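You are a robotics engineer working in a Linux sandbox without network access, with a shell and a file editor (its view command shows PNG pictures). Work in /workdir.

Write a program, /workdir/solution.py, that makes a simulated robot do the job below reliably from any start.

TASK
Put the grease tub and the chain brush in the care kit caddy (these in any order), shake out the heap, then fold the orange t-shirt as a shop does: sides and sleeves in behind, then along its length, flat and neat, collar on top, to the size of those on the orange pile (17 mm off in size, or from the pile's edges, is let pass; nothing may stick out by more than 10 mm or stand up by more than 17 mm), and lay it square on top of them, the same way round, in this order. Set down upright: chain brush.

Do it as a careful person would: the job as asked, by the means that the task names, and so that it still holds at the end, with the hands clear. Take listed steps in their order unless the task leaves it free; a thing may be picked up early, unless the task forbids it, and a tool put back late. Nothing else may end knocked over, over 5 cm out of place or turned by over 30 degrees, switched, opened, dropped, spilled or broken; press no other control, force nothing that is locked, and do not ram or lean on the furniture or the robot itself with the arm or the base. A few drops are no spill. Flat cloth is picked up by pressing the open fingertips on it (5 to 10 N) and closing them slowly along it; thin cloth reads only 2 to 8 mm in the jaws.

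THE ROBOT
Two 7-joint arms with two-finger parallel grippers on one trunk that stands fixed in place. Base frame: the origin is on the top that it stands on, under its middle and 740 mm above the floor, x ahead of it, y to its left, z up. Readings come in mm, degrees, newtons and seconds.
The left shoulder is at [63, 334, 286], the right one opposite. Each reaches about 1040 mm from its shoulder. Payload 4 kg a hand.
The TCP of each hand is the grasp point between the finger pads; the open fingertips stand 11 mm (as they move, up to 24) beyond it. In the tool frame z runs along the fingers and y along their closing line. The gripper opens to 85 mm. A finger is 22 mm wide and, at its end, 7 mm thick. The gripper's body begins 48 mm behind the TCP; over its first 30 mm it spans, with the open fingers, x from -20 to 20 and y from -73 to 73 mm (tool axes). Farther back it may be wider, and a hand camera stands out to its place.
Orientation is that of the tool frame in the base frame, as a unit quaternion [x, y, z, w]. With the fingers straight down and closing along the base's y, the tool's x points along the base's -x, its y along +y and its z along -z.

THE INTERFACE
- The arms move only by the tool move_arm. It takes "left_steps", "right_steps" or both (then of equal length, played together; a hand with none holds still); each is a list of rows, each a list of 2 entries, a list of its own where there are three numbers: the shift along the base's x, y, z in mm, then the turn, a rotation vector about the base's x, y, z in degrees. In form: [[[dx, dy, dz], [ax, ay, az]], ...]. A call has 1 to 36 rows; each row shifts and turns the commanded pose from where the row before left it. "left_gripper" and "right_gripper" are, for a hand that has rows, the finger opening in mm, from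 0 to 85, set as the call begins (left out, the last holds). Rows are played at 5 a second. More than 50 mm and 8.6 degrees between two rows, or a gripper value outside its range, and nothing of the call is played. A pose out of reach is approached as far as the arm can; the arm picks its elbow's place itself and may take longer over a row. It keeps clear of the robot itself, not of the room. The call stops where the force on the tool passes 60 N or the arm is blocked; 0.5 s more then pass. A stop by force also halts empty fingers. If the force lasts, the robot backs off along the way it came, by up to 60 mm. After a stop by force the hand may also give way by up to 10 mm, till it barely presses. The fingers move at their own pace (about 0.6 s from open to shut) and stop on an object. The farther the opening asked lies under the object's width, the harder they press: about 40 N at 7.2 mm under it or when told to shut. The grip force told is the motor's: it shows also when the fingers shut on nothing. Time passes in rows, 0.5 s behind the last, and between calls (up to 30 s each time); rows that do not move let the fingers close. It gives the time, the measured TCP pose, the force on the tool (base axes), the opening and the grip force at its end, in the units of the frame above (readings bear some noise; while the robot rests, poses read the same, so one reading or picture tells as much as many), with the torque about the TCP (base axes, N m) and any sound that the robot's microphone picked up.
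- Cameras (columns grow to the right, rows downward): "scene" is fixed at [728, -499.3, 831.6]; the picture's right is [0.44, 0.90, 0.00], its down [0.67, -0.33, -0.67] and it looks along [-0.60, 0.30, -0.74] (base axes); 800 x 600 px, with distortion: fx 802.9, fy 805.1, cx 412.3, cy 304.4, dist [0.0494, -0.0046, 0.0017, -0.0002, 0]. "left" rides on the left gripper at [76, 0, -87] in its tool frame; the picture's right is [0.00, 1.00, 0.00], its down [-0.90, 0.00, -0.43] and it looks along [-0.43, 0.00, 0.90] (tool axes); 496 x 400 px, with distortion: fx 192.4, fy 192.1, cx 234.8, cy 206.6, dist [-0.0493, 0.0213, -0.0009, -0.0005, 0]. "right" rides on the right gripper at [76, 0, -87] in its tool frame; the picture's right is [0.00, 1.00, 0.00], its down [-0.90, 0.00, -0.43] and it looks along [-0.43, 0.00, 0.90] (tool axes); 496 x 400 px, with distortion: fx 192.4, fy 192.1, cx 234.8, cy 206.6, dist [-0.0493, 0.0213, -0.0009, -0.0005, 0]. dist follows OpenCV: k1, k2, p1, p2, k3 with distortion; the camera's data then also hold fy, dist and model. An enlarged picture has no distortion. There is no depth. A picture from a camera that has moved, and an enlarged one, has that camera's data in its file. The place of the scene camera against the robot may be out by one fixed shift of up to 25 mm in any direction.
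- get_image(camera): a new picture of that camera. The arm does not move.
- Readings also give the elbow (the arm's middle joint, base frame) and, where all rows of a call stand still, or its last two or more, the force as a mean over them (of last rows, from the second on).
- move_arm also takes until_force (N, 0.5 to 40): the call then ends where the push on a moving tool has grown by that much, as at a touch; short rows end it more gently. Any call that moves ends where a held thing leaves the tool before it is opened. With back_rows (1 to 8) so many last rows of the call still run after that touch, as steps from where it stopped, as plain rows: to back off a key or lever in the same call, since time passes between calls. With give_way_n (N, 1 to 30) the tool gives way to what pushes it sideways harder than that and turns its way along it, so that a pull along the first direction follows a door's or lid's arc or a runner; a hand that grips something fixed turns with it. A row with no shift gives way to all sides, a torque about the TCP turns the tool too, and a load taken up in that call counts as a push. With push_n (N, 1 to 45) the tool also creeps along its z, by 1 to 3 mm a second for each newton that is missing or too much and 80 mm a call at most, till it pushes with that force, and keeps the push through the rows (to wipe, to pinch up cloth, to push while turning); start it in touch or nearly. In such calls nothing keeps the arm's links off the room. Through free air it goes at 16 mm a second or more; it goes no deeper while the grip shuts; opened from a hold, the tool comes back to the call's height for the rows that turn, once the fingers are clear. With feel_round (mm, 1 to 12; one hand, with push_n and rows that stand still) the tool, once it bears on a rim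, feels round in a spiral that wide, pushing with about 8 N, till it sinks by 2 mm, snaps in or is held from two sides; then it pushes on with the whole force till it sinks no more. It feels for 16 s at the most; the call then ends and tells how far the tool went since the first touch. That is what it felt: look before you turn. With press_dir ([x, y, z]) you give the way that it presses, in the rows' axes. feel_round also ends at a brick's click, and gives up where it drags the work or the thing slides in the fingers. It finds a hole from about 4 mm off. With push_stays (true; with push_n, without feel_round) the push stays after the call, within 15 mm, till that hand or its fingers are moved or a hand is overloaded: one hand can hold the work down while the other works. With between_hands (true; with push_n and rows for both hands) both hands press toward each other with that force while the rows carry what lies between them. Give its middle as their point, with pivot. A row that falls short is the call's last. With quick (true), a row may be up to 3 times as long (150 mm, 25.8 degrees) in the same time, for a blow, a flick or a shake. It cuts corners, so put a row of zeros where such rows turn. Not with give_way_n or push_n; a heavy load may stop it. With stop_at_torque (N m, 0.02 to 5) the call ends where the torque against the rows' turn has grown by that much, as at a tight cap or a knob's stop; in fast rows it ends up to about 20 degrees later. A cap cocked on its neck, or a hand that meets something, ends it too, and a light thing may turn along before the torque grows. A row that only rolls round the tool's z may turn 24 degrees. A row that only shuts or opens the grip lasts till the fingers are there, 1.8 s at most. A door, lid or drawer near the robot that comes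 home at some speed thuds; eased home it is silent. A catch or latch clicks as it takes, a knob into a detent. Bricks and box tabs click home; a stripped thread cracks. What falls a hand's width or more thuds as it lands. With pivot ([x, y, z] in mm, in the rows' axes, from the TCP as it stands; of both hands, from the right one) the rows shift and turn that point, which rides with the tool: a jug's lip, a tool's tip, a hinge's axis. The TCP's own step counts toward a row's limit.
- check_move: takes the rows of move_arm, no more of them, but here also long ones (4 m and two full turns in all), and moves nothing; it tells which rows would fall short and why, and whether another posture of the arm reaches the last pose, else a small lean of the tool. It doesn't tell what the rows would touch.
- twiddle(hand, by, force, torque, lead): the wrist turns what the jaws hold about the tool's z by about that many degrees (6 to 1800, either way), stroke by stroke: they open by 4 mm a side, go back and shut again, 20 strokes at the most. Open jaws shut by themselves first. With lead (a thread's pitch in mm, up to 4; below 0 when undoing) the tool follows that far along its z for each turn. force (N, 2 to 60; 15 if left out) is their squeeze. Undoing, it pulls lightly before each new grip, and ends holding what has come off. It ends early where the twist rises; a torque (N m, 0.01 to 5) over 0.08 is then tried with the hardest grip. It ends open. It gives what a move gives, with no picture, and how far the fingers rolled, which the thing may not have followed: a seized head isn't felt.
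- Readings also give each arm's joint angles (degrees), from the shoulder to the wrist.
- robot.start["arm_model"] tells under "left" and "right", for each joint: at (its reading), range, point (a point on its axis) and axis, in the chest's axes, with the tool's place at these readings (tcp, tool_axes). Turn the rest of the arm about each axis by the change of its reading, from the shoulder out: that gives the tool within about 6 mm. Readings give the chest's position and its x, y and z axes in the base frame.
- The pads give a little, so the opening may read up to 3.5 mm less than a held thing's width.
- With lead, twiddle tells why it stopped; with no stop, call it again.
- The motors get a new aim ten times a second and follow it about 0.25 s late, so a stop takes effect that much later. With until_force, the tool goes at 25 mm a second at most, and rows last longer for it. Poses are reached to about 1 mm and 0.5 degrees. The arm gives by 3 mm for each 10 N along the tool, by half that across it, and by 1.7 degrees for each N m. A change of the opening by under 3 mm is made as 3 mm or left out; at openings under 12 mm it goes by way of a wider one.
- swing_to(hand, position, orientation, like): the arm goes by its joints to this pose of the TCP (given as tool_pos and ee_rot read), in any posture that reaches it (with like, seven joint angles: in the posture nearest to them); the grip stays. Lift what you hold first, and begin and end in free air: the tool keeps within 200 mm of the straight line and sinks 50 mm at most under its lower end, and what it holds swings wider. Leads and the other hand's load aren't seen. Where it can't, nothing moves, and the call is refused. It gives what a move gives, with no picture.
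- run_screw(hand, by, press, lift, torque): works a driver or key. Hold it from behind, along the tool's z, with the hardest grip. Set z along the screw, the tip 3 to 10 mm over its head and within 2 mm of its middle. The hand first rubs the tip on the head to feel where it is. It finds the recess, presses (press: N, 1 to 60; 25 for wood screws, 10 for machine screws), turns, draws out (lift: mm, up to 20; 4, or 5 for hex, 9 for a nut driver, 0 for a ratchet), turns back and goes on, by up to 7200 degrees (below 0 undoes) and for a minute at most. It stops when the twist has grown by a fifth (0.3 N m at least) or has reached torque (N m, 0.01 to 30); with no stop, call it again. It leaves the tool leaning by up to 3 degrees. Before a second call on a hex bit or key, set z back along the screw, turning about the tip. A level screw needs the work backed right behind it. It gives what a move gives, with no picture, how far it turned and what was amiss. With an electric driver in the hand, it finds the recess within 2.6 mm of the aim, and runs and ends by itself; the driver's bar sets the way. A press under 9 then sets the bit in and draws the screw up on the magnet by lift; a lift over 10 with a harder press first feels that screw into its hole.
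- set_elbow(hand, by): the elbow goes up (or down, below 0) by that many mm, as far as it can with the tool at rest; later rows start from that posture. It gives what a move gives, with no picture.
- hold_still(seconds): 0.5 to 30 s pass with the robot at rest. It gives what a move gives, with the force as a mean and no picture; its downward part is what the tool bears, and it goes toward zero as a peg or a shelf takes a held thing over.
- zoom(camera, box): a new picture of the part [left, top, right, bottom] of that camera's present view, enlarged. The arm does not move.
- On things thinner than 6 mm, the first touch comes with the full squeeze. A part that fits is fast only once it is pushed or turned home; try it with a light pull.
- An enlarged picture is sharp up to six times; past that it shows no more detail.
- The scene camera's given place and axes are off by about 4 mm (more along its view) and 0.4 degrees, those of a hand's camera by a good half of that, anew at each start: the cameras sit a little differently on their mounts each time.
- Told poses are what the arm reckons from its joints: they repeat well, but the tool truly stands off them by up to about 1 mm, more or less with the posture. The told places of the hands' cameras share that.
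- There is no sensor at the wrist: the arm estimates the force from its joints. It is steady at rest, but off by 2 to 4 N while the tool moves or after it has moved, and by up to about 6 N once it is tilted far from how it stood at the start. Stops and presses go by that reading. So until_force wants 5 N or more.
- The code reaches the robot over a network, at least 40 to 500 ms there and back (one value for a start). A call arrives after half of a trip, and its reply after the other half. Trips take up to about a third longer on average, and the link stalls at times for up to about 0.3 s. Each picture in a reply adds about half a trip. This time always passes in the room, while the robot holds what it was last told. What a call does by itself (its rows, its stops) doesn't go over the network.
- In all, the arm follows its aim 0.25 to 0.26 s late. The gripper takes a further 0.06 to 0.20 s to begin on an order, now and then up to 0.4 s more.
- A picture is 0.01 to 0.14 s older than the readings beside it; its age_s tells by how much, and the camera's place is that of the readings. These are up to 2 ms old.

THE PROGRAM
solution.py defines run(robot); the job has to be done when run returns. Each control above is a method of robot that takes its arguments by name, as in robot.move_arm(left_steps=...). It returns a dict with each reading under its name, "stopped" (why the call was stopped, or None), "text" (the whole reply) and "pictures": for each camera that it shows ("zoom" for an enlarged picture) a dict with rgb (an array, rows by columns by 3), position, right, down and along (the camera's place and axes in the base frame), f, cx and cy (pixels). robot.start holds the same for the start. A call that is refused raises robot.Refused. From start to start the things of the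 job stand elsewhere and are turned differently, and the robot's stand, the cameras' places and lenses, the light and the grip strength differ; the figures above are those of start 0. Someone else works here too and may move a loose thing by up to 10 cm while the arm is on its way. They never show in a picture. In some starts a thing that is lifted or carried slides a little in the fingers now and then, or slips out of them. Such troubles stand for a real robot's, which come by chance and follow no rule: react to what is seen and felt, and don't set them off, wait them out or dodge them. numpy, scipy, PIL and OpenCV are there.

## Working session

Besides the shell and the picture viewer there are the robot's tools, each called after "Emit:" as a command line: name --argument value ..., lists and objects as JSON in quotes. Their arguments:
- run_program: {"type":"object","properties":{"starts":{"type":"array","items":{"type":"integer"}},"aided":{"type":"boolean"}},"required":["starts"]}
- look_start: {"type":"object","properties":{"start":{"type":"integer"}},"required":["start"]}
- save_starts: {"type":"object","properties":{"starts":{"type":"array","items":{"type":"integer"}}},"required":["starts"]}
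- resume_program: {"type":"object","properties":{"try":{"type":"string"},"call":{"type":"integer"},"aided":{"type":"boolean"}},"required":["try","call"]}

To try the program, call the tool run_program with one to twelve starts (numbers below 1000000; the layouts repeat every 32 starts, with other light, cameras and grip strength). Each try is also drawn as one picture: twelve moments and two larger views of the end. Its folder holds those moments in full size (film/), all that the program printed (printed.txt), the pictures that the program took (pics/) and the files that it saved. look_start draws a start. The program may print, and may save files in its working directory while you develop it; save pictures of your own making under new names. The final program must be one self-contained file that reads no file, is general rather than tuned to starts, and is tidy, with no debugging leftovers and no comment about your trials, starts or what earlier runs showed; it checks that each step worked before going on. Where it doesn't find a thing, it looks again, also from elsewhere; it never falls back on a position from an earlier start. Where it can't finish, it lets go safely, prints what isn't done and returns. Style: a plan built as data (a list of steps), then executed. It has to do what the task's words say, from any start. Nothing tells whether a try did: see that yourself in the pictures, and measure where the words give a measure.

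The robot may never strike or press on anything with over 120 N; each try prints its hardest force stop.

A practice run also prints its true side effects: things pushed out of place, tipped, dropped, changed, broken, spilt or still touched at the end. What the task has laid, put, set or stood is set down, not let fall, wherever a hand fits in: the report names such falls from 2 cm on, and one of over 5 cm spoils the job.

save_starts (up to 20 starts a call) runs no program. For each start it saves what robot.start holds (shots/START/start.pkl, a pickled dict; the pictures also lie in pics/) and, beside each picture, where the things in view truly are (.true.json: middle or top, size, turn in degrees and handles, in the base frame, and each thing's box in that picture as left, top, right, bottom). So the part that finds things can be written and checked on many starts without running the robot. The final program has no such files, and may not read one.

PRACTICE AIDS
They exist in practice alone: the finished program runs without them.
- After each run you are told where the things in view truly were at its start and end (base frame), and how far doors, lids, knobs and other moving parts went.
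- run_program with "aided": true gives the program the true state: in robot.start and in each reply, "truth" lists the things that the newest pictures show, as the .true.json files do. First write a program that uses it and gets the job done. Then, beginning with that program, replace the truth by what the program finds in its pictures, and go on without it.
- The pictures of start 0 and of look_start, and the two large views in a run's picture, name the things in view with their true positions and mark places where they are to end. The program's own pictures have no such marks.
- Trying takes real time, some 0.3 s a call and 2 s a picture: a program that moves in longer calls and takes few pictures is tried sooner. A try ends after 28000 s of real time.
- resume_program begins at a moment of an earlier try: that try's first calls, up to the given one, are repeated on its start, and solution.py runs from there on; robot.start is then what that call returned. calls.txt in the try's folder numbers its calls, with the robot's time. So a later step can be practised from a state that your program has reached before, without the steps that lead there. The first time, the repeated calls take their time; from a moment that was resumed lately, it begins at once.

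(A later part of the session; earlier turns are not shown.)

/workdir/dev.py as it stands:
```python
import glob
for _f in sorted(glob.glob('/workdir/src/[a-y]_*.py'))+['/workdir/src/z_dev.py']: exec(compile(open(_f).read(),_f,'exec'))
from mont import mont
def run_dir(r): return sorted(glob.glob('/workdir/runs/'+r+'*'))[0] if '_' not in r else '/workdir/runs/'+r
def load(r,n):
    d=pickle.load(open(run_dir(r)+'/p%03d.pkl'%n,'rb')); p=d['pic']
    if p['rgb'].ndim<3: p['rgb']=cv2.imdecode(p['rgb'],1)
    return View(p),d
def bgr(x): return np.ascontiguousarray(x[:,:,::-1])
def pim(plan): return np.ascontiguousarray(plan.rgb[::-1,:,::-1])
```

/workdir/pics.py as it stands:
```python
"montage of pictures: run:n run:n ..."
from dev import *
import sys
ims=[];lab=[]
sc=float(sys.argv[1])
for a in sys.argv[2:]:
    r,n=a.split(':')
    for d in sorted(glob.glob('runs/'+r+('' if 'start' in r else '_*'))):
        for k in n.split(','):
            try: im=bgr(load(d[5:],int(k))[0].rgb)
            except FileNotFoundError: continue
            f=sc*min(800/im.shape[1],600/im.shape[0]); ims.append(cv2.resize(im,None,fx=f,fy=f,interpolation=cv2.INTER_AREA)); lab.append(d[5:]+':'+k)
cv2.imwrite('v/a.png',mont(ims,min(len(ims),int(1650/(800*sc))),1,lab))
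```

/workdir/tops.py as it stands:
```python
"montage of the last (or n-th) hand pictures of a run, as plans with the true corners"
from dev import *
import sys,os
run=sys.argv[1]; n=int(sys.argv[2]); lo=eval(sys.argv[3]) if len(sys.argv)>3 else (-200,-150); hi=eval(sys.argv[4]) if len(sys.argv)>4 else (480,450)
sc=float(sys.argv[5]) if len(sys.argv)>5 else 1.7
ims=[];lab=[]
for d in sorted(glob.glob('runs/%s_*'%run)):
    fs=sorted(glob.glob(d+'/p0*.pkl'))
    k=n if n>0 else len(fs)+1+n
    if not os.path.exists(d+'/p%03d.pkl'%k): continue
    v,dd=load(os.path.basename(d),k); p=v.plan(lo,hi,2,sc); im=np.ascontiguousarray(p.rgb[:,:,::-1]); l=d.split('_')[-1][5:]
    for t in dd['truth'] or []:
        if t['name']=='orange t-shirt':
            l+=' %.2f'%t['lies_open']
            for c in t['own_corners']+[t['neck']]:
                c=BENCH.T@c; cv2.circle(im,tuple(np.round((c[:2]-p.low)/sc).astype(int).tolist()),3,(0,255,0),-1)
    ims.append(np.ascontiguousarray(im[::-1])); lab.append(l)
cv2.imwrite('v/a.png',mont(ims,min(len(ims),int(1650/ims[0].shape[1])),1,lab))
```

Emit:
run_program --starts '[1,2,7,11,15,4,5]' --aided true

```text
start 1: the program ran to its end; ended at 110 s after 45 calls; force stops 0; side effects: none; picture: runs/017_start1/film.png
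truly, at the start (base frame, mm): grease tub middle [354.0, -359.0, 19.0], turned -55.0 degrees; care kit caddy top [375.0, -542.0, 4.0], turned -45.0 degrees; chain brush middle [296.0, -424.0, 18.0], turned -60.0 degrees; orange t-shirt middle [402.0, -88.0, 22.0], its own corners (two of the hem, then the upper outer ends) [[354.0, -59.0, 3.0], [409.0, -89.0, 2.0], [368.0, -150.0, 1.0], [473.0, 12.0, 2.0]], the middle of its top edge [457.0, -107.0, 2.0], 22% lying open; care kit caddy middle [405.0, -511.0, 11.0], turned -45.0 degrees; oil bottle middle [391.0, -320.0, 44.0], turned -45.0 degrees; bottle cap middle [248.0, -463.0, 10.0], turned -45.0 degrees; wash bottle middle [435.0, -276.0, 49.0], turned -45.0 degrees; bottle cap middle [214.0, -497.0, 10.0], turned -45.0 degrees; yellow polishing cloth middle [588.0, -296.0, 16.0], its own corners [[612.0, -311.0, 1.0], [546.0, -372.0, 1.0], [654.0, -355.0, 48.0], [689.0, -218.0, 1.0]], 27% lying open
truly, at the end (base frame, mm): grease tub middle [354.0, -359.0, 19.0], turned -55.0 degrees; care kit caddy top [375.0, -542.0, 4.0], turned -45.0 degrees; chain brush middle [296.0, -424.0, 18.0], turned -60.0 degrees; orange t-shirt middle [298.0, 23.0, 6.0], its own corners (two of the hem, then the upper outer ends) [[80.0, 97.0, 17.0], [357.0, 225.0, 8.0], [519.0, 1.0, 8.0], [189.0, -124.0, 3.0]], the middle of its top edge [394.0, -155.0, 7.0], 82% lying open; bottle cap middle [248.0, -463.0, 10.0], turned -45.0 degrees; oil bottle middle [391.0, -320.0, 44.0], turned -45.0 degrees; bottle cap middle [214.0, -497.0, 10.0], turned -45.0 degrees; wash bottle middle [435.0, -276.0, 49.0], turned -45.0 degrees; care kit caddy middle [405.0, -511.0, 11.0], turned -45.0 degrees

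start 2: the program ran to its end; ended at 107 s after 45 calls; force stops 0; side effects: none; picture: runs/017_start2/film.png
truly, at the start (base frame, mm): grease tub middle [289.0, -304.0, 19.0], turned -46.0 degrees; care kit caddy top [304.0, -471.0, 4.0], turned -45.0 degrees; chain brush middle [212.0, -334.0, 18.0], turned -53.0 degrees; orange t-shirt middle [325.0, 12.0, 22.0], its own corners (two of the hem, then the upper outer ends) [[270.0, 20.0, 3.0], [331.0, 15.0, 2.0], [319.0, -58.0, 1.0], [350.0, 133.0, 2.0]], the middle of its top edge [382.0, 17.0, 2.0], 22% lying open; care kit caddy middle [334.0, -441.0, 11.0], turned -45.0 degrees; wash bottle middle [364.0, -206.0, 49.0], turned -45.0 degrees; yellow polishing cloth middle [517.0, -226.0, 16.0], its own corners [[541.0, -240.0, 1.0], [475.0, -301.0, 1.0], [583.0, -285.0, 48.0], [618.0, -148.0, 1.0]], 27% lying open; oil bottle middle [320.0, -250.0, 44.0], turned -45.0 degrees; bottle cap middle [177.0, -392.0, 10.0], turned -45.0 degrees
truly, at the end (base frame, mm): grease tub middle [289.0, -304.0, 19.0], turned -46.0 degrees; care kit caddy top [304.0, -471.0, 4.0], turned -45.0 degrees; chain brush middle [212.0, -334.0, 18.0], turned -53.0 degrees; orange t-shirt middle [236.0, 65.0, 6.0], its own corners (two of the hem, then the upper outer ends) [[29.0, 147.0, 12.0], [294.0, 291.0, 29.0], [451.0, 43.0, 2.0], [129.0, -126.0, 20.0]], the middle of its top edge [321.0, -119.0, 3.0], 83% lying open; bottle cap middle [177.0, -392.0, 10.0], turned -45.0 degrees; care kit caddy middle [334.0, -441.0, 11.0], turned -45.0 degrees; oil bottle middle [320.0, -250.0, 44.0], turned -45.0 degrees; bottle cap middle [144.0, -426.0, 10.0], turned -45.0 degrees; wash bottle middle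 [364.0, -206.0, 49.0], turned -45.0 degrees; yellow polishing cloth middle [517.0, -226.0, 16.0], its own corners [[541.0, -240.0, 1.0], [475.0, -301.0, 1.0], [583.0, -285.0, 48.0], [618.0, -148.0, 1.0]], 27% lying open

start 7: the program ran to its end; ended at 114 s after 46 calls; force stops 0; side effects: none; picture: runs/017_start7/film.png
truly, at the start (base frame, mm): grease tub middle [277.0, -294.0, 19.0], turned -50.0 degrees; care kit caddy top [304.0, -471.0, 4.0], turned -45.0 degrees; chain brush middle [234.0, -350.0, 18.0], turned -46.0 degrees; orange t-shirt middle [399.0, -14.0, 22.0], its own corners (two of the hem, then the upper outer ends) [[343.0, -14.0, 3.0], [405.0, -11.0, 2.0], [403.0, -84.0, 1.0], [407.0, 109.0, 2.0]], the middle of its top edge [455.0, -1.0, 2.0], 22% lying open; care kit caddy middle [335.0, -440.0, 11.0], turned -45.0 degrees; wash bottle middle [364.0, -206.0, 49.0], turned -45.0 degrees; yellow polishing cloth middle [517.0, -225.0, 16.0], its own corners [[541.0, -240.0, 1.0], [476.0, -301.0, 1.0], [583.0, -285.0, 48.0], [618.0, -147.0, 1.0]], 27% lying open; oil bottle middle [320.0, -250.0, 44.0], turned -45.0 degrees; bottle cap middle [178.0, -392.0, 10.0], turned -45.0 degrees; bottle cap middle [144.0, -426.0, 10.0], turned -45.0 degrees
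truly, at the end (base frame, mm): grease tub middle [277.0, -294.0, 19.0], turned -50.0 degrees; care kit caddy top [304.0, -471.0, 4.0], turned -45.0 degrees; chain brush middle [234.0, -350.0, 18.0], turned -46.0 degrees; orange t-shirt middle [227.0, 66.0, 7.0], its own corners (two of the hem, then the upper outer ends) [[26.0, 144.0, 16.0], [289.0, 283.0, 26.0], [441.0, 93.0, 6.0], [106.0, -59.0, 3.0]], the middle of its top edge [313.0, -120.0, 7.0], 80% lying open; bottle cap middle [178.0, -392.0, 10.0], turned -45.0 degrees; care kit caddy middle [335.0, -440.0, 11.0], turned -45.0 degrees; oil bottle middle [320.0, -250.0, 44.0], turned -45.0 degrees; bottle cap middle [144.0, -426.0, 10.0], turned -45.0 degrees; wash bottle middle [364.0, -206.0, 49.0], turned -45.0 degrees; yellow polishing cloth middle [517.0, -225.0, 16.0], its own corners [[541.0, -240.0, 1.0], [476.0, -301.0, 1.0], [583.0, -285.0, 48.0], [618.0, -147.0, 1.0]], 27% lying open

start 11: the program ran to its end; ended at 105 s after 43 calls; force stops 0; side effects: none; picture: runs/017_start11/film.png
truly, at the start (base frame, mm): grease tub middle [276.0, -302.0, 19.0], turned -38.0 degrees; care kit caddy top [304.0, -471.0, 4.0], turned -45.0 degrees; chain brush middle [229.0, -352.0, 18.0], turned -41.0 degrees; orange t-shirt middle [322.0, 13.0, 22.0], its own corners (two of the hem, then the upper outer ends) [[267.0, 25.0, 3.0], [329.0, 16.0, 2.0], [311.0, -56.0, 1.0], [356.0, 132.0, 2.0]], the middle of its top edge [380.0, 14.0, 2.0], 22% lying open; wash bottle middle [364.0, -206.0, 49.0], turned -45.0 degrees; oil bottle middle [320.0, -250.0, 44.0], turned -45.0 degrees; care kit caddy middle [335.0, -440.0, 11.0], turned -45.0 degrees; yellow polishing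 cloth middle [517.0, -225.0, 16.0], its own corners [[541.0, -240.0, 1.0], [476.0, -301.0, 1.0], [583.0, -285.0, 48.0], [618.0, -147.0, 1.0]], 27% lying open; bottle cap middle [178.0, -392.0, 10.0], turned -45.0 degrees; bottle cap middle [144.0, -426.0, 10.0], turned -45.0 degrees
truly, at the end (base frame, mm): grease tub middle [276.0, -302.0, 19.0], turned -38.0 degrees; care kit caddy top [304.0, -471.0, 4.0], turned -45.0 degrees; chain brush middle [229.0, -352.0, 18.0], turned -41.0 degrees; orange t-shirt middle [237.0, 84.0, 8.0], its own corners (two of the hem, then the upper outer ends) [[29.0, 157.0, 23.0], [294.0, 296.0, 30.0], [427.0, 113.0, 1.0], [144.0, -61.0, 3.0]], the middle of its top edge [325.0, -82.0, 10.0], 79% lying open; bottle cap middle [178.0, -392.0, 10.0], turned -45.0 degrees; care kit caddy middle [335.0, -440.0, 11.0], turned -45.0 degrees; oil bottle middle [320.0, -250.0, 44.0], turned -45.0 degrees; bottle cap middle [144.0, -426.0, 10.0], turned -45.0 degrees; wash bottle middle [364.0, -206.0, 49.0], turned -45.0 degrees; yellow polishing cloth middle [517.0, -225.0, 16.0], its own corners [[541.0, -240.0, 1.0], [476.0, -301.0, 1.0], [583.0, -285.0, 48.0], [618.0, -147.0, 1.0]], 27% lying open

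start 15: the program ran to its end; ended at 110 s after 46 calls; force stops 0; side effects: none; picture: runs/017_start15/film.png
truly, at the start (base frame, mm): grease tub middle [285.0, -312.0, 19.0], turned -43.0 degrees; care kit caddy top [304.0, -471.0, 4.0], turned -45.0 degrees; chain brush middle [217.0, -343.0, 18.0], turned -52.0 degrees; orange t-shirt middle [369.0, 2.0, 22.0], its own corners (two of the hem, then the upper outer ends) [[317.0, 21.0, 3.0], [376.0, 3.0, 2.0], [348.0, -65.0, 1.0], [419.0, 114.0, 1.0]], the middle of its top edge [426.0, -6.0, 2.0], 22% lying open; wash bottle middle [364.0, -206.0, 49.0], turned -45.0 degrees; yellow polishing cloth middle [517.0, -225.0, 16.0], its own corners [[541.0, -240.0, 1.0], [476.0, -301.0, 1.0], [583.0, -285.0, 48.0], [618.0, -147.0, 1.0]], 27% lying open; oil bottle middle [320.0, -250.0, 44.0], turned -45.0 degrees; care kit caddy middle [335.0, -440.0, 11.0], turned -45.0 degrees; bottle cap middle [178.0, -392.0, 10.0], turned -45.0 degrees; bottle cap middle [144.0, -426.0, 10.0], turned -45.0 degrees
truly, at the end (base frame, mm): grease tub middle [285.0, -312.0, 19.0], turned -43.0 degrees; care kit caddy top [304.0, -471.0, 4.0], turned -45.0 degrees; chain brush middle [217.0, -343.0, 18.0], turned -52.0 degrees; orange t-shirt middle [226.0, 75.0, 8.0], its own corners (two of the hem, then the upper outer ends) [[29.0, 148.0, 10.0], [295.0, 283.0, 21.0], [457.0, 61.0, 4.0], [127.0, -86.0, 5.0]], the middle of its top edge [306.0, -105.0, 3.0], 78% lying open; bottle cap middle [178.0, -392.0, 10.0], turned -45.0 degrees; care kit caddy middle [335.0, -440.0, 11.0], turned -45.0 degrees; oil bottle middle [320.0, -250.0, 44.0], turned -45.0 degrees; bottle cap middle [144.0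, -426.0, 10.0], turned -45.0 degrees; wash bottle middle [364.0, -206.0, 49.0], turned -45.0 degrees; yellow polishing cloth middle [517.0, -225.0, 16.0], its own corners [[541.0, -240.0, 1.0], [476.0, -301.0, 1.0], [583.0, -285.0, 48.0], [618.0, -147.0, 1.0]], 27% lying open

start 4: the program crashed; ended at 86 s after 33 calls; force stops 0; side effects: club tee is still touched; picture: runs/017_start4/film.png
truly, at the start (base frame, mm): grease tub middle [284.0, -301.0, 19.0], turned -38.0 degrees; care kit caddy top [304.0, -471.0, 4.0], turned -45.0 degrees; chain brush middle [210.0, -347.0, 18.0], turned -47.0 degrees; orange t-shirt middle [338.0, 0.0, 22.0], its own corners (two of the hem, then the upper outer ends) [[293.0, 32.0, 3.0], [346.0, 0.0, 2.0], [302.0, -59.0, 1.0], [416.0, 96.0, 2.0]], the middle of its top edge [392.0, -21.0, 2.0], 22% lying open; care kit caddy middle [334.0, -441.0, 11.0], turned -45.0 degrees; wash bottle middle [364.0, -206.0, 49.0], turned -45.0 degrees; yellow polishing cloth middle [517.0, -226.0, 16.0], its own corners [[541.0, -240.0, 1.0], [475.0, -301.0, 1.0], [583.0, -285.0, 48.0], [618.0, -148.0, 1.0]], 27% lying open; oil bottle middle [320.0, -250.0, 44.0], turned -45.0 degrees
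truly, at the end (base frame, mm): grease tub middle [284.0, -301.0, 19.0], turned -38.0 degrees; care kit caddy top [304.0, -471.0, 4.0], turned -45.0 degrees; chain brush middle [210.0, -347.0, 18.0], turned -47.0 degrees; orange t-shirt middle [527.0, -113.0, 247.0], its own corners (two of the hem, then the upper outer ends) [[459.0, -39.0, 459.0], [512.0, -38.0, 233.0], [512.0, -224.0, 56.0], [526.0, -41.0, 179.0]], the middle of its top edge [602.0, -175.0, 106.0], 19% lying open
Traceback (most recent call last):
  File "solution.py", line 668, in run
    hem(arms, corners, variant, bottle)
    ~~~^^^^^^^^^^^^^^^^^^^^^^^^^^^^^^^^
  File "solution.py", line 708, in hem
    log("taut", draw_taut(arms, 320), span(arms))
                ~~~~~~~~~^^^^^^^^^^^
  File "solution.py", line 563, in draw_taut
    taut = arms.go({hand: moved(arms.aim[hand], by * way) for hand, way in ways.items()}, step=4, until_force=7)
  File "solution.py", line 343, in go
    raise Trouble(reply["stopped"] or "a pose was out of reach")
<run_path>.Trouble: stopped in row 7 (left hand): the held thing left the tool; the commanded pose is now the measured one

start 5: the program ran to its end; ended at 109 s after 45 calls; force stops 0; side effects: none; picture: runs/017_start5/film.png
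truly, at the start (base frame, mm): grease tub middle [275.0, -295.0, 19.0], turned -45.0 degrees; care kit caddy top [304.0, -471.0, 4.0], turned -45.0 degrees; chain brush middle [236.0, -365.0, 18.0], turned -43.0 degrees; orange t-shirt middle [350.0, 29.0, 22.0], its own corners (two of the hem, then the upper outer ends) [[310.0, 68.0, 3.0], [357.0, 27.0, 2.0], [304.0, -24.0, 1.0], [442.0, 111.0, 1.0]], the middle of its top edge [400.0, -1.0, 2.0], 22% lying open; care kit caddy middle [335.0, -440.0, 11.0], turned -45.0 degrees; wash bottle middle [364.0, -206.0, 49.0], turned -45.0 degrees; oil bottle middle [320.0, -250.0, 44.0], turned -45.0 degrees; bottle cap middle [178.0, -392.0, 10.0], turned -45.0 degrees; yellow polishing cloth middle [517.0, -225.0, 16.0], its own corners [[541.0, -240.0, 1.0], [476.0, -301.0, 1.0], [583.0, -285.0, 48.0], [618.0, -147.0, 1.0]], 27% lying open; bottle cap middle [144.0, -426.0, 10.0], turned -45.0 degrees
truly, at the end (base frame, mm): grease tub middle [275.0, -295.0, 19.0], turned -45.0 degrees; care kit caddy top [304.0, -471.0, 4.0], turned -45.0 degrees; chain brush middle [236.0, -365.0, 18.0], turned -43.0 degrees; orange t-shirt middle [232.0, 81.0, 7.0], its own corners (two of the hem, then the upper outer ends) [[18.0, 151.0, 28.0], [290.0, 286.0, 5.0], [418.0, 103.0, 1.0], [111.0, -117.0, 29.0]], the middle of its top edge [323.0, -87.0, 2.0], 82% lying open; bottle cap middle [178.0, -392.0, 10.0], turned -45.0 degrees; care kit caddy middle [335.0, -440.0, 11.0], turned -45.0 degrees; oil bottle middle [320.0, -250.0, 44.0], turned -45.0 degrees; bottle cap middle [144.0, -426.0, 10.0], turned -45.0 degrees; wash bottle middle [364.0, -206.0, 49.0], turned -45.0 degrees; yellow polishing cloth middle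 [517.0, -225.0, 16.0], its own corners [[541.0, -240.0, 1.0], [476.0, -301.0, 1.0], [583.0, -285.0, 48.0], [618.0, -147.0, 1.0]], 27% lying open
```

```bash
cd /workdir; python3 tops.py 017 -2; grep -H -e "variant" -e taut -e TIGHT -e '>' runs/017*/log.txt | cut -c9-200; grep untw runs/017_start7/log.txt
```

```text
_start1/log.txt:bottle 502.70981156687753 variant 0
_start1/log.txt:taut False 320.0
_start11/log.txt:bottle 403.0077554195743 variant 1
_start11/log.txt:taut False 320.0
_start11/log.txt:#39 r  2 r  6 t98.1 [-92, 112, 8, 118, 0, 0] e1.4 F [1, -1, 1] gap 40.0  sw-23 q7 -52 TIGHT {'things': (7, 0)}
_start11/log.txt:#40 r 22 r  8 t104.1 [478, -99, 300, 30, 0, 0] e1.8 F [0, 0, 0] gap 40.0  sw-4 q7 0 TIGHT {'things': (7, 0)}
_start15/log.txt:bottle 403.0077554195743 variant 1
_start15/log.txt:   > stopped in row 9 (right hand): the force on the tool changed by as much as was asked; the commanded pose now lies on the row's line, as far along as the tool got
_start15/log.txt:taut True 300.2602674605259
_start15/log.txt:#42 r  2 r  7 t104.2 [-88, 120, 10, 118, 0, -1] e1.9 F [3, 1, 0] gap 40.1  sw-16 q7 -42 TIGHT {'things': (9, 0)}
_start15/log.txt:#43 r 22 r  8 t109.7 [481, -102, 300, 29, -1, 0] e2.1 F [2, 2, 0] gap 40.1  sw-9 q7 -3 TIGHT {'things': (9, 0)}
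_start2/log.txt:bottle 403.0077554195743 variant 0
_start2/log.txt:taut False 320.0
_start2/log.txt:#41 r  2 r 12 t100.3 [-91, 115, 4, 117, 1, 1] e5.5 F [0, 1, 0] gap 40.0  sw-16 q7 -45 TIGHT {'things': (5, 0)}
_start2/log.txt:#42 r 22 r  9 t106.3 [479, -100, 298, 30, 0, 0] e1.9 F [0, 0, 0] gap 40.0  sw-9 q7 -3 TIGHT {'things': (5, 0)}
_start4/log.txt:bottle 403.0077554195743 variant 2
_start4/log.txt:   > stopped in row 7 (left hand): the held thing left the tool; the commanded pose is now the measured one
_start5/log.txt:bottle 403.0077554195743 variant 2
_start5/log.txt:taut False 320.0
_start5/log.txt:#41 r  2 r 11 t102.9 [-93, 112, 1, 118, 0, 0] e1.9 F [1, 1, -2] gap 40.5  sw-17 q7 -45 TIGHT {'things': (5, 0)}
_start5/log.txt:#42 r 22 r  7 t108.2 [479, -101, 297, 30, 0, 0] e3.1 F [0, -1, -2] gap 40.5  sw-9 q7 -2 TIGHT {'things': (5, 0)}
_start7/log.txt:bottle 403.0077554195743 variant 0
_start7/log.txt:#10 l  6 r 28 t25.8 [197, 213, 13, 25, 0, 13] e1.4 F [1, 0, 1] gap 4.4  sw-3 q7 -55 TIGHT {'other arm': (9, 3)}
_start7/log.txt:#10 r  6 r 28 t25.8 [207, 353, 101, 129, 4, 7] e1.7 F [0, -2, 1] gap 40.5  sw-6 q7 18 TIGHT {'other arm': (9, 3)}
_start7/log.txt:taut False 320.0
_start7/log.txt:#42 r  2 r 13 t107.8 [-88, 121, 4, 117, 0, 1] e10.5 F [1, -1, 1] gap 39.6  sw-16 q7 -45 TIGHT {'things': (5, 0)}
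_start7/log.txt:#43 r 22 r  8 t113.8 [479, -99, 299, 30, 0, 0] e1.9 F [-1, -1, 1] gap 39.6  sw-9 q7 -2 TIGHT {'things': (5, 0)}
#2 untwist right [  3.  -2. -30.  91.  -1.  91.  12.] [31. -2. -3. 92.  0. 91. 11.] 9.5 [ 0.4  0.8 -0.4 -0.2  0.2 -0.1] time_s: 9.5
#30 untwist right [ 24.  41. -28.  81.  20.  63. 126.] [ 38.  38.  -3.  81.   2.  61. 140.] 77.3 [ 0.6  0.3  0.2 -0.2 -0.1  0.1] time_s: 77.3
```

View /workdir/v/a.png

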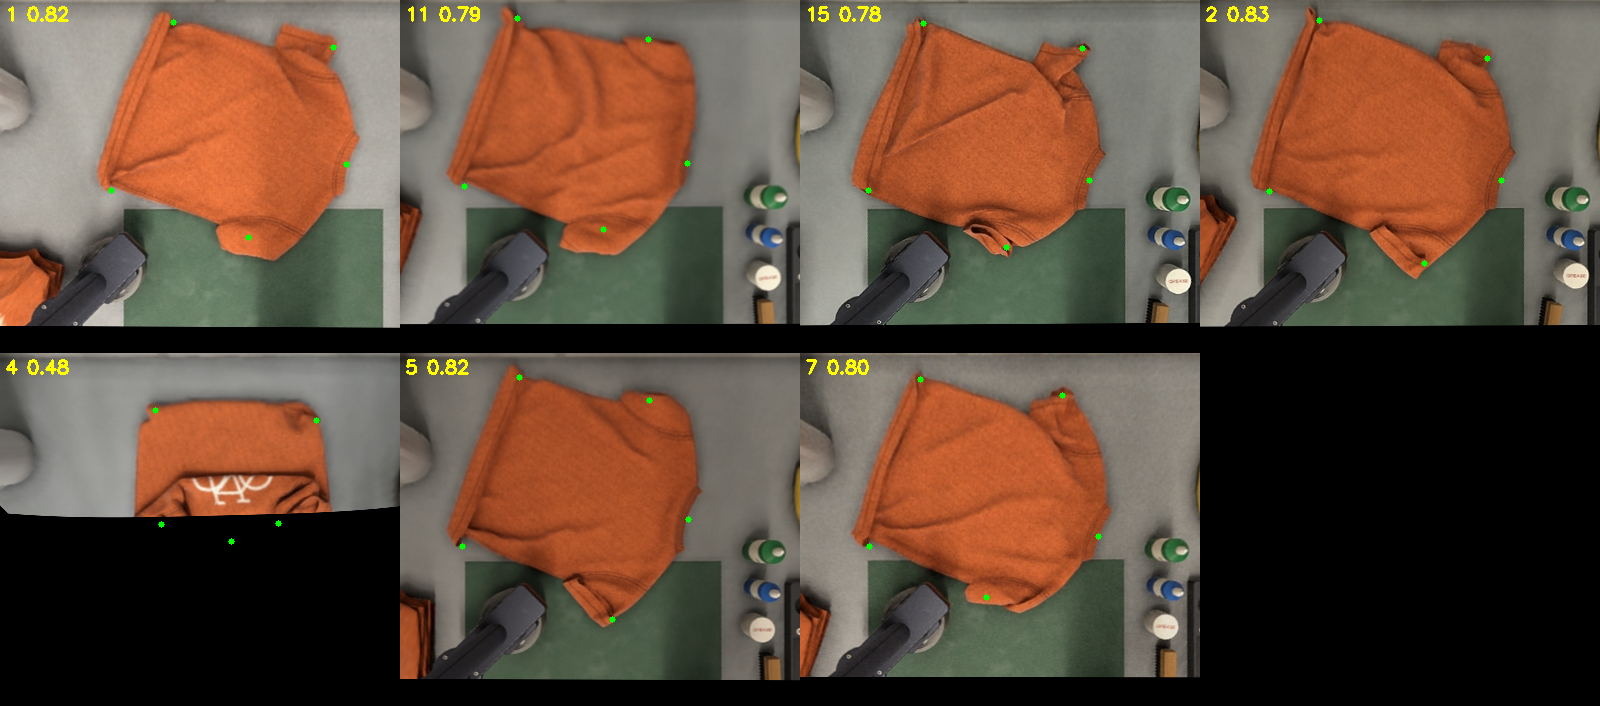

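```bash
cd /workdir && sed -n '22,75p' runs/017_start2/log.txt | cut -c1-175; python3 pics.py 0.5 017_start2:7,8,9 017_start15:8,9 017_start11:8 017_start7:8,9
```

```text
#16 pic 4 left  [[80, 409, 22], [54, 432, 2], [155, 153, 1], [383, 380, 116], [368, 288, 2]] open 0.5 top 124.0
#17 pic 5 left zoom [[80, 409, 22], [54, 432, 2], [155, 153, 1], [383, 380, 116], [368, 288, 2]] open 0.5 top 124.0
#18 l 16 r 16 t44.6 [152, 159, 150, 64, 0, 0] e0.6 F [0, 0, 1] gap 40.0  sw1 q7 -84 
#19 l  7 r  9 t46.6 [151, 159, 0, 64, 0, 0] e1.0 F [-2, 0, 4] gap 40.0  sw0 q7 -82 
#20 l  2 r 11 t48.0 [152, 159, 2, 64, 0, 0] e2.8 F [-2, 0, 7] gap 3.3  sw0 q7 -82 
#21 l 12 r 19 t51.1 [-31, 290, 406, 0, 0, 0] e0.7 F [-2, -1, -1] gap 3.3  sw10 q7 -4 
#21 r 12 r 19 t51.1 [439, 291, 405, 0, 0, 0] e1.5 F [0, 1, 0] gap 3.0  sw6 q7 -67 
#22 l  6 r 15 t53.3 [-31, 290, 406, 0, 0, 0] e0.9 F [0, -2, 0] gap 3.3 {'quick': True} sw9 q7 -4 
#22 r  6 r 15 t53.3 [439, 291, 406, 0, 0, 0] e1.2 F [0, 1, 0] gap 3.0 {'quick': True} sw6 q7 -67 
#23 l 16 r 23 t57.4 [79, 170, 40, 0, 0, 0] e0.9 F [-2, -1, 1] gap 3.3  sw2 q7 -25 
#23 r 16 r 23 t57.4 [289, 170, 40, 0, 0, 0] e1.5 F [1, 0, -1] gap 3.0  sw2 q7 -80 
#24 l  2 r  7 t58.8 [79, 170, 40, 0, 0, 0] e1.0 F [-2, -1, 1] gap 40.0  sw2 q7 -25 
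#24 r  2 r  7 t58.8 [289, 171, 40, 0, 0, 0] e1.5 F [1, 0, -1] gap 40.0  sw2 q7 -80 
#25 l 20 r 10 t63.6 [200, 364, 270, -90, -4, 7] e1.7 F [-1, -2, 1] gap 40.0  sw2 q7 93 
#25 r 20 r 10 t63.6 [440, 150, 200, 100, 0, 0] e0.5 F [0, 1, 0] gap 40.0  sw-1 q7 34 
#26 pic 6 left  [[349, 363, 2], [39, 353, 2], [69, 164, 50], [298, 164, 48], [197, 111, 2]] open 0.52 top 60.0
#27 pic 7 left zoom [[349, 363, 2], [39, 353, 2], [69, 164, 50], [298, 164, 48], [197, 111, 2]] open 0.52 top 60.0
#28 l 16 r  3 t68.5 [46, 349, 129, -42, 0, 0] e0.7 F [-1, -1, 0] gap 40.0  sw0 q7 59 
#28 r 16 r  3 t68.5 [337, 354, 130, 227, 0, 0] e0.8 F [2, 0, 0] gap 40.0  sw-23 q7 126 
#29 untwist right [ 22.  44. -31.  77.  23.  66. 127.] [ 37.  40.  -3.  77.   2.  63. 142.] 70.6 [ 0.4 -0.9  0.1 -0.1 -0.2 -0.3] time_s: 70.6
#30 l  5 r  6 t72.3 [45, 349, 1, -42, -3, 2] e0.8 F [-1, -1, 1] gap 40.0  sw-1 q7 53 
#30 r  5 r  6 t72.3 [337, 355, 1, 227, 0, 0] e1.2 F [1, 0, 4] gap 40.0  sw-2 q7 141 
#31 l  2 r 28 t78.0 [46, 350, 2, -42, -3, 2] e1.9 F [-1, 0, 5] gap 3.3  sw0 q7 53 
#31 r  2 r 28 t78.0 [336, 356, 2, 228, 0, 0] e2.9 F [0, 2, 5] gap 3.3  sw-3 q7 142 
#32 l 12 r 19 t81.2 [84, 290, 480, 0, 0, 0] e0.7 F [-3, 0, 2] gap 3.3  sw0 q7 3 
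#32 r 12 r 19 t81.2 [335, 290, 479, 180, 4, 7] e1.1 F [0, 1, -1] gap 3.3  sw4 q7 98 
#33 l  9 r 11 t83.6 [51, 291, 480, 0, 0, 0] e1.3 F [2, -1, 1] gap 3.3 {'until_force': 7} sw0 q7 4 
#33 r  9 r 11 t83.6 [369, 290, 480, 180, 4, 7] e1.2 F [-3, 1, 1] gap 3.3 {'until_force': 7} sw4 q7 102 
taut False 320.0
#34 l  6 r 12 t86.0 [51, 290, 481, 0, 0, 0] e1.0 F [2, -2, 1] gap 3.3 {'quick': True} sw0 q7 3 
#34 r  6 r 12 t86.0 [369, 289, 480, 180, 4, 7] e1.3 F [-3, 0, -1] gap 3.3 {'quick': True} sw4 q7 102 
#35 pic 8 scene  [[380, 288, 488], [45, 289, 487], [22, 293, 147], [399, 300, 151], [214, 298, 74]] open 0.14 top 497.0
#36 l 18 r 18 t90.5 [362, 307, 470, -107, 11, 6] e1.2 F [-3, -3, 0] gap 3.3  sw-2 q7 110 
#36 r 18 r 18 t90.5 [268, 2, 469, 73, 2, 3] e0.7 F [2, 4, -1] gap 3.0  sw1 q7 -22 
#37 l  6 r  7 t92.3 [419, 290, 450, -107, 17, 5] e0.7 F [-2, -3, 0] gap 3.3  sw-1 q7 108 
#37 r  6 r  7 t92.3 [325, -16, 450, 73, 0, 0] e0.6 F [1, 2, -1] gap 3.0  sw-8 q7 -8 
#38 pic 9 scene  [[321, -25, 457], [419, 295, 455], [433, 294, 109], [340, -26, 119], [368, 122, 41]] open 0.12 top 465.0
#39 l 18 r 20 t96.8 [2, 417, 8, -125, -15, 26] e0.3 F [-2, -3, 1] gap 3.3  sw-8 q7 82 
#39 r 18 r 20 t96.8 [-91, 112, 8, 118, 1, 0] e0.9 F [3, 3, 2] gap 3.3  sw-17 q7 -44 
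#40 l  1 r  4 t97.6 [3, 418, 7, -125, -15, 26] e7.0 F [-1, -2, 20] gap 3.3  sw-9 q7 82 
#40 r  1 r  4 t97.6 [-91, 113, 4, 118, 1, 0] e4.0 F [3, 3, 8] gap 3.3  sw-16 q7 -45 
#41 l  2 r 12 t100.3 [2, 416, 9, -125, -15, 26] e9.0 F [-2, -1, 4] gap 40.7  sw-8 q7 82 
#41 r  2 r 12 t100.3 [-91, 115, 4, 117, 1, 1] e5.5 F [0, 1, 0] gap 40.0  sw-16 q7 -45 TIGHT {'things': (5, 0)}
#42 l 22 r  9 t106.3 [151, 202, 449, -90, 0, 0] e1.1 F [-2, 0, 0] gap 40.0  sw0 q7 78 
#42 r 22 r  9 t106.3 [479, -100, 298, 30, 0, 0] e1.9 F [0, 0, 0] gap 40.0  sw-9 q7 -3 TIGHT {'things': (5, 0)}
#43 pic 10 left  [[-83, 124, 12], [2, 414, 29], [288, 349, 2], [180, 2, 20], [311, 143, 3]] open 0.83 top 30.0
#44 pic 11 left zoom [[-83, 124, 12], [2, 414, 29], [288, 349, 2], [180, 2, 20], [311, 143, 3]] open 0.83 top 30.0
#45 pic 12 scene  [[-83, 124, 12], [2, 414, 29], [288, 349, 2], [180, 2, 20], [311, 143, 3]] open 0.83 top 30.0
```

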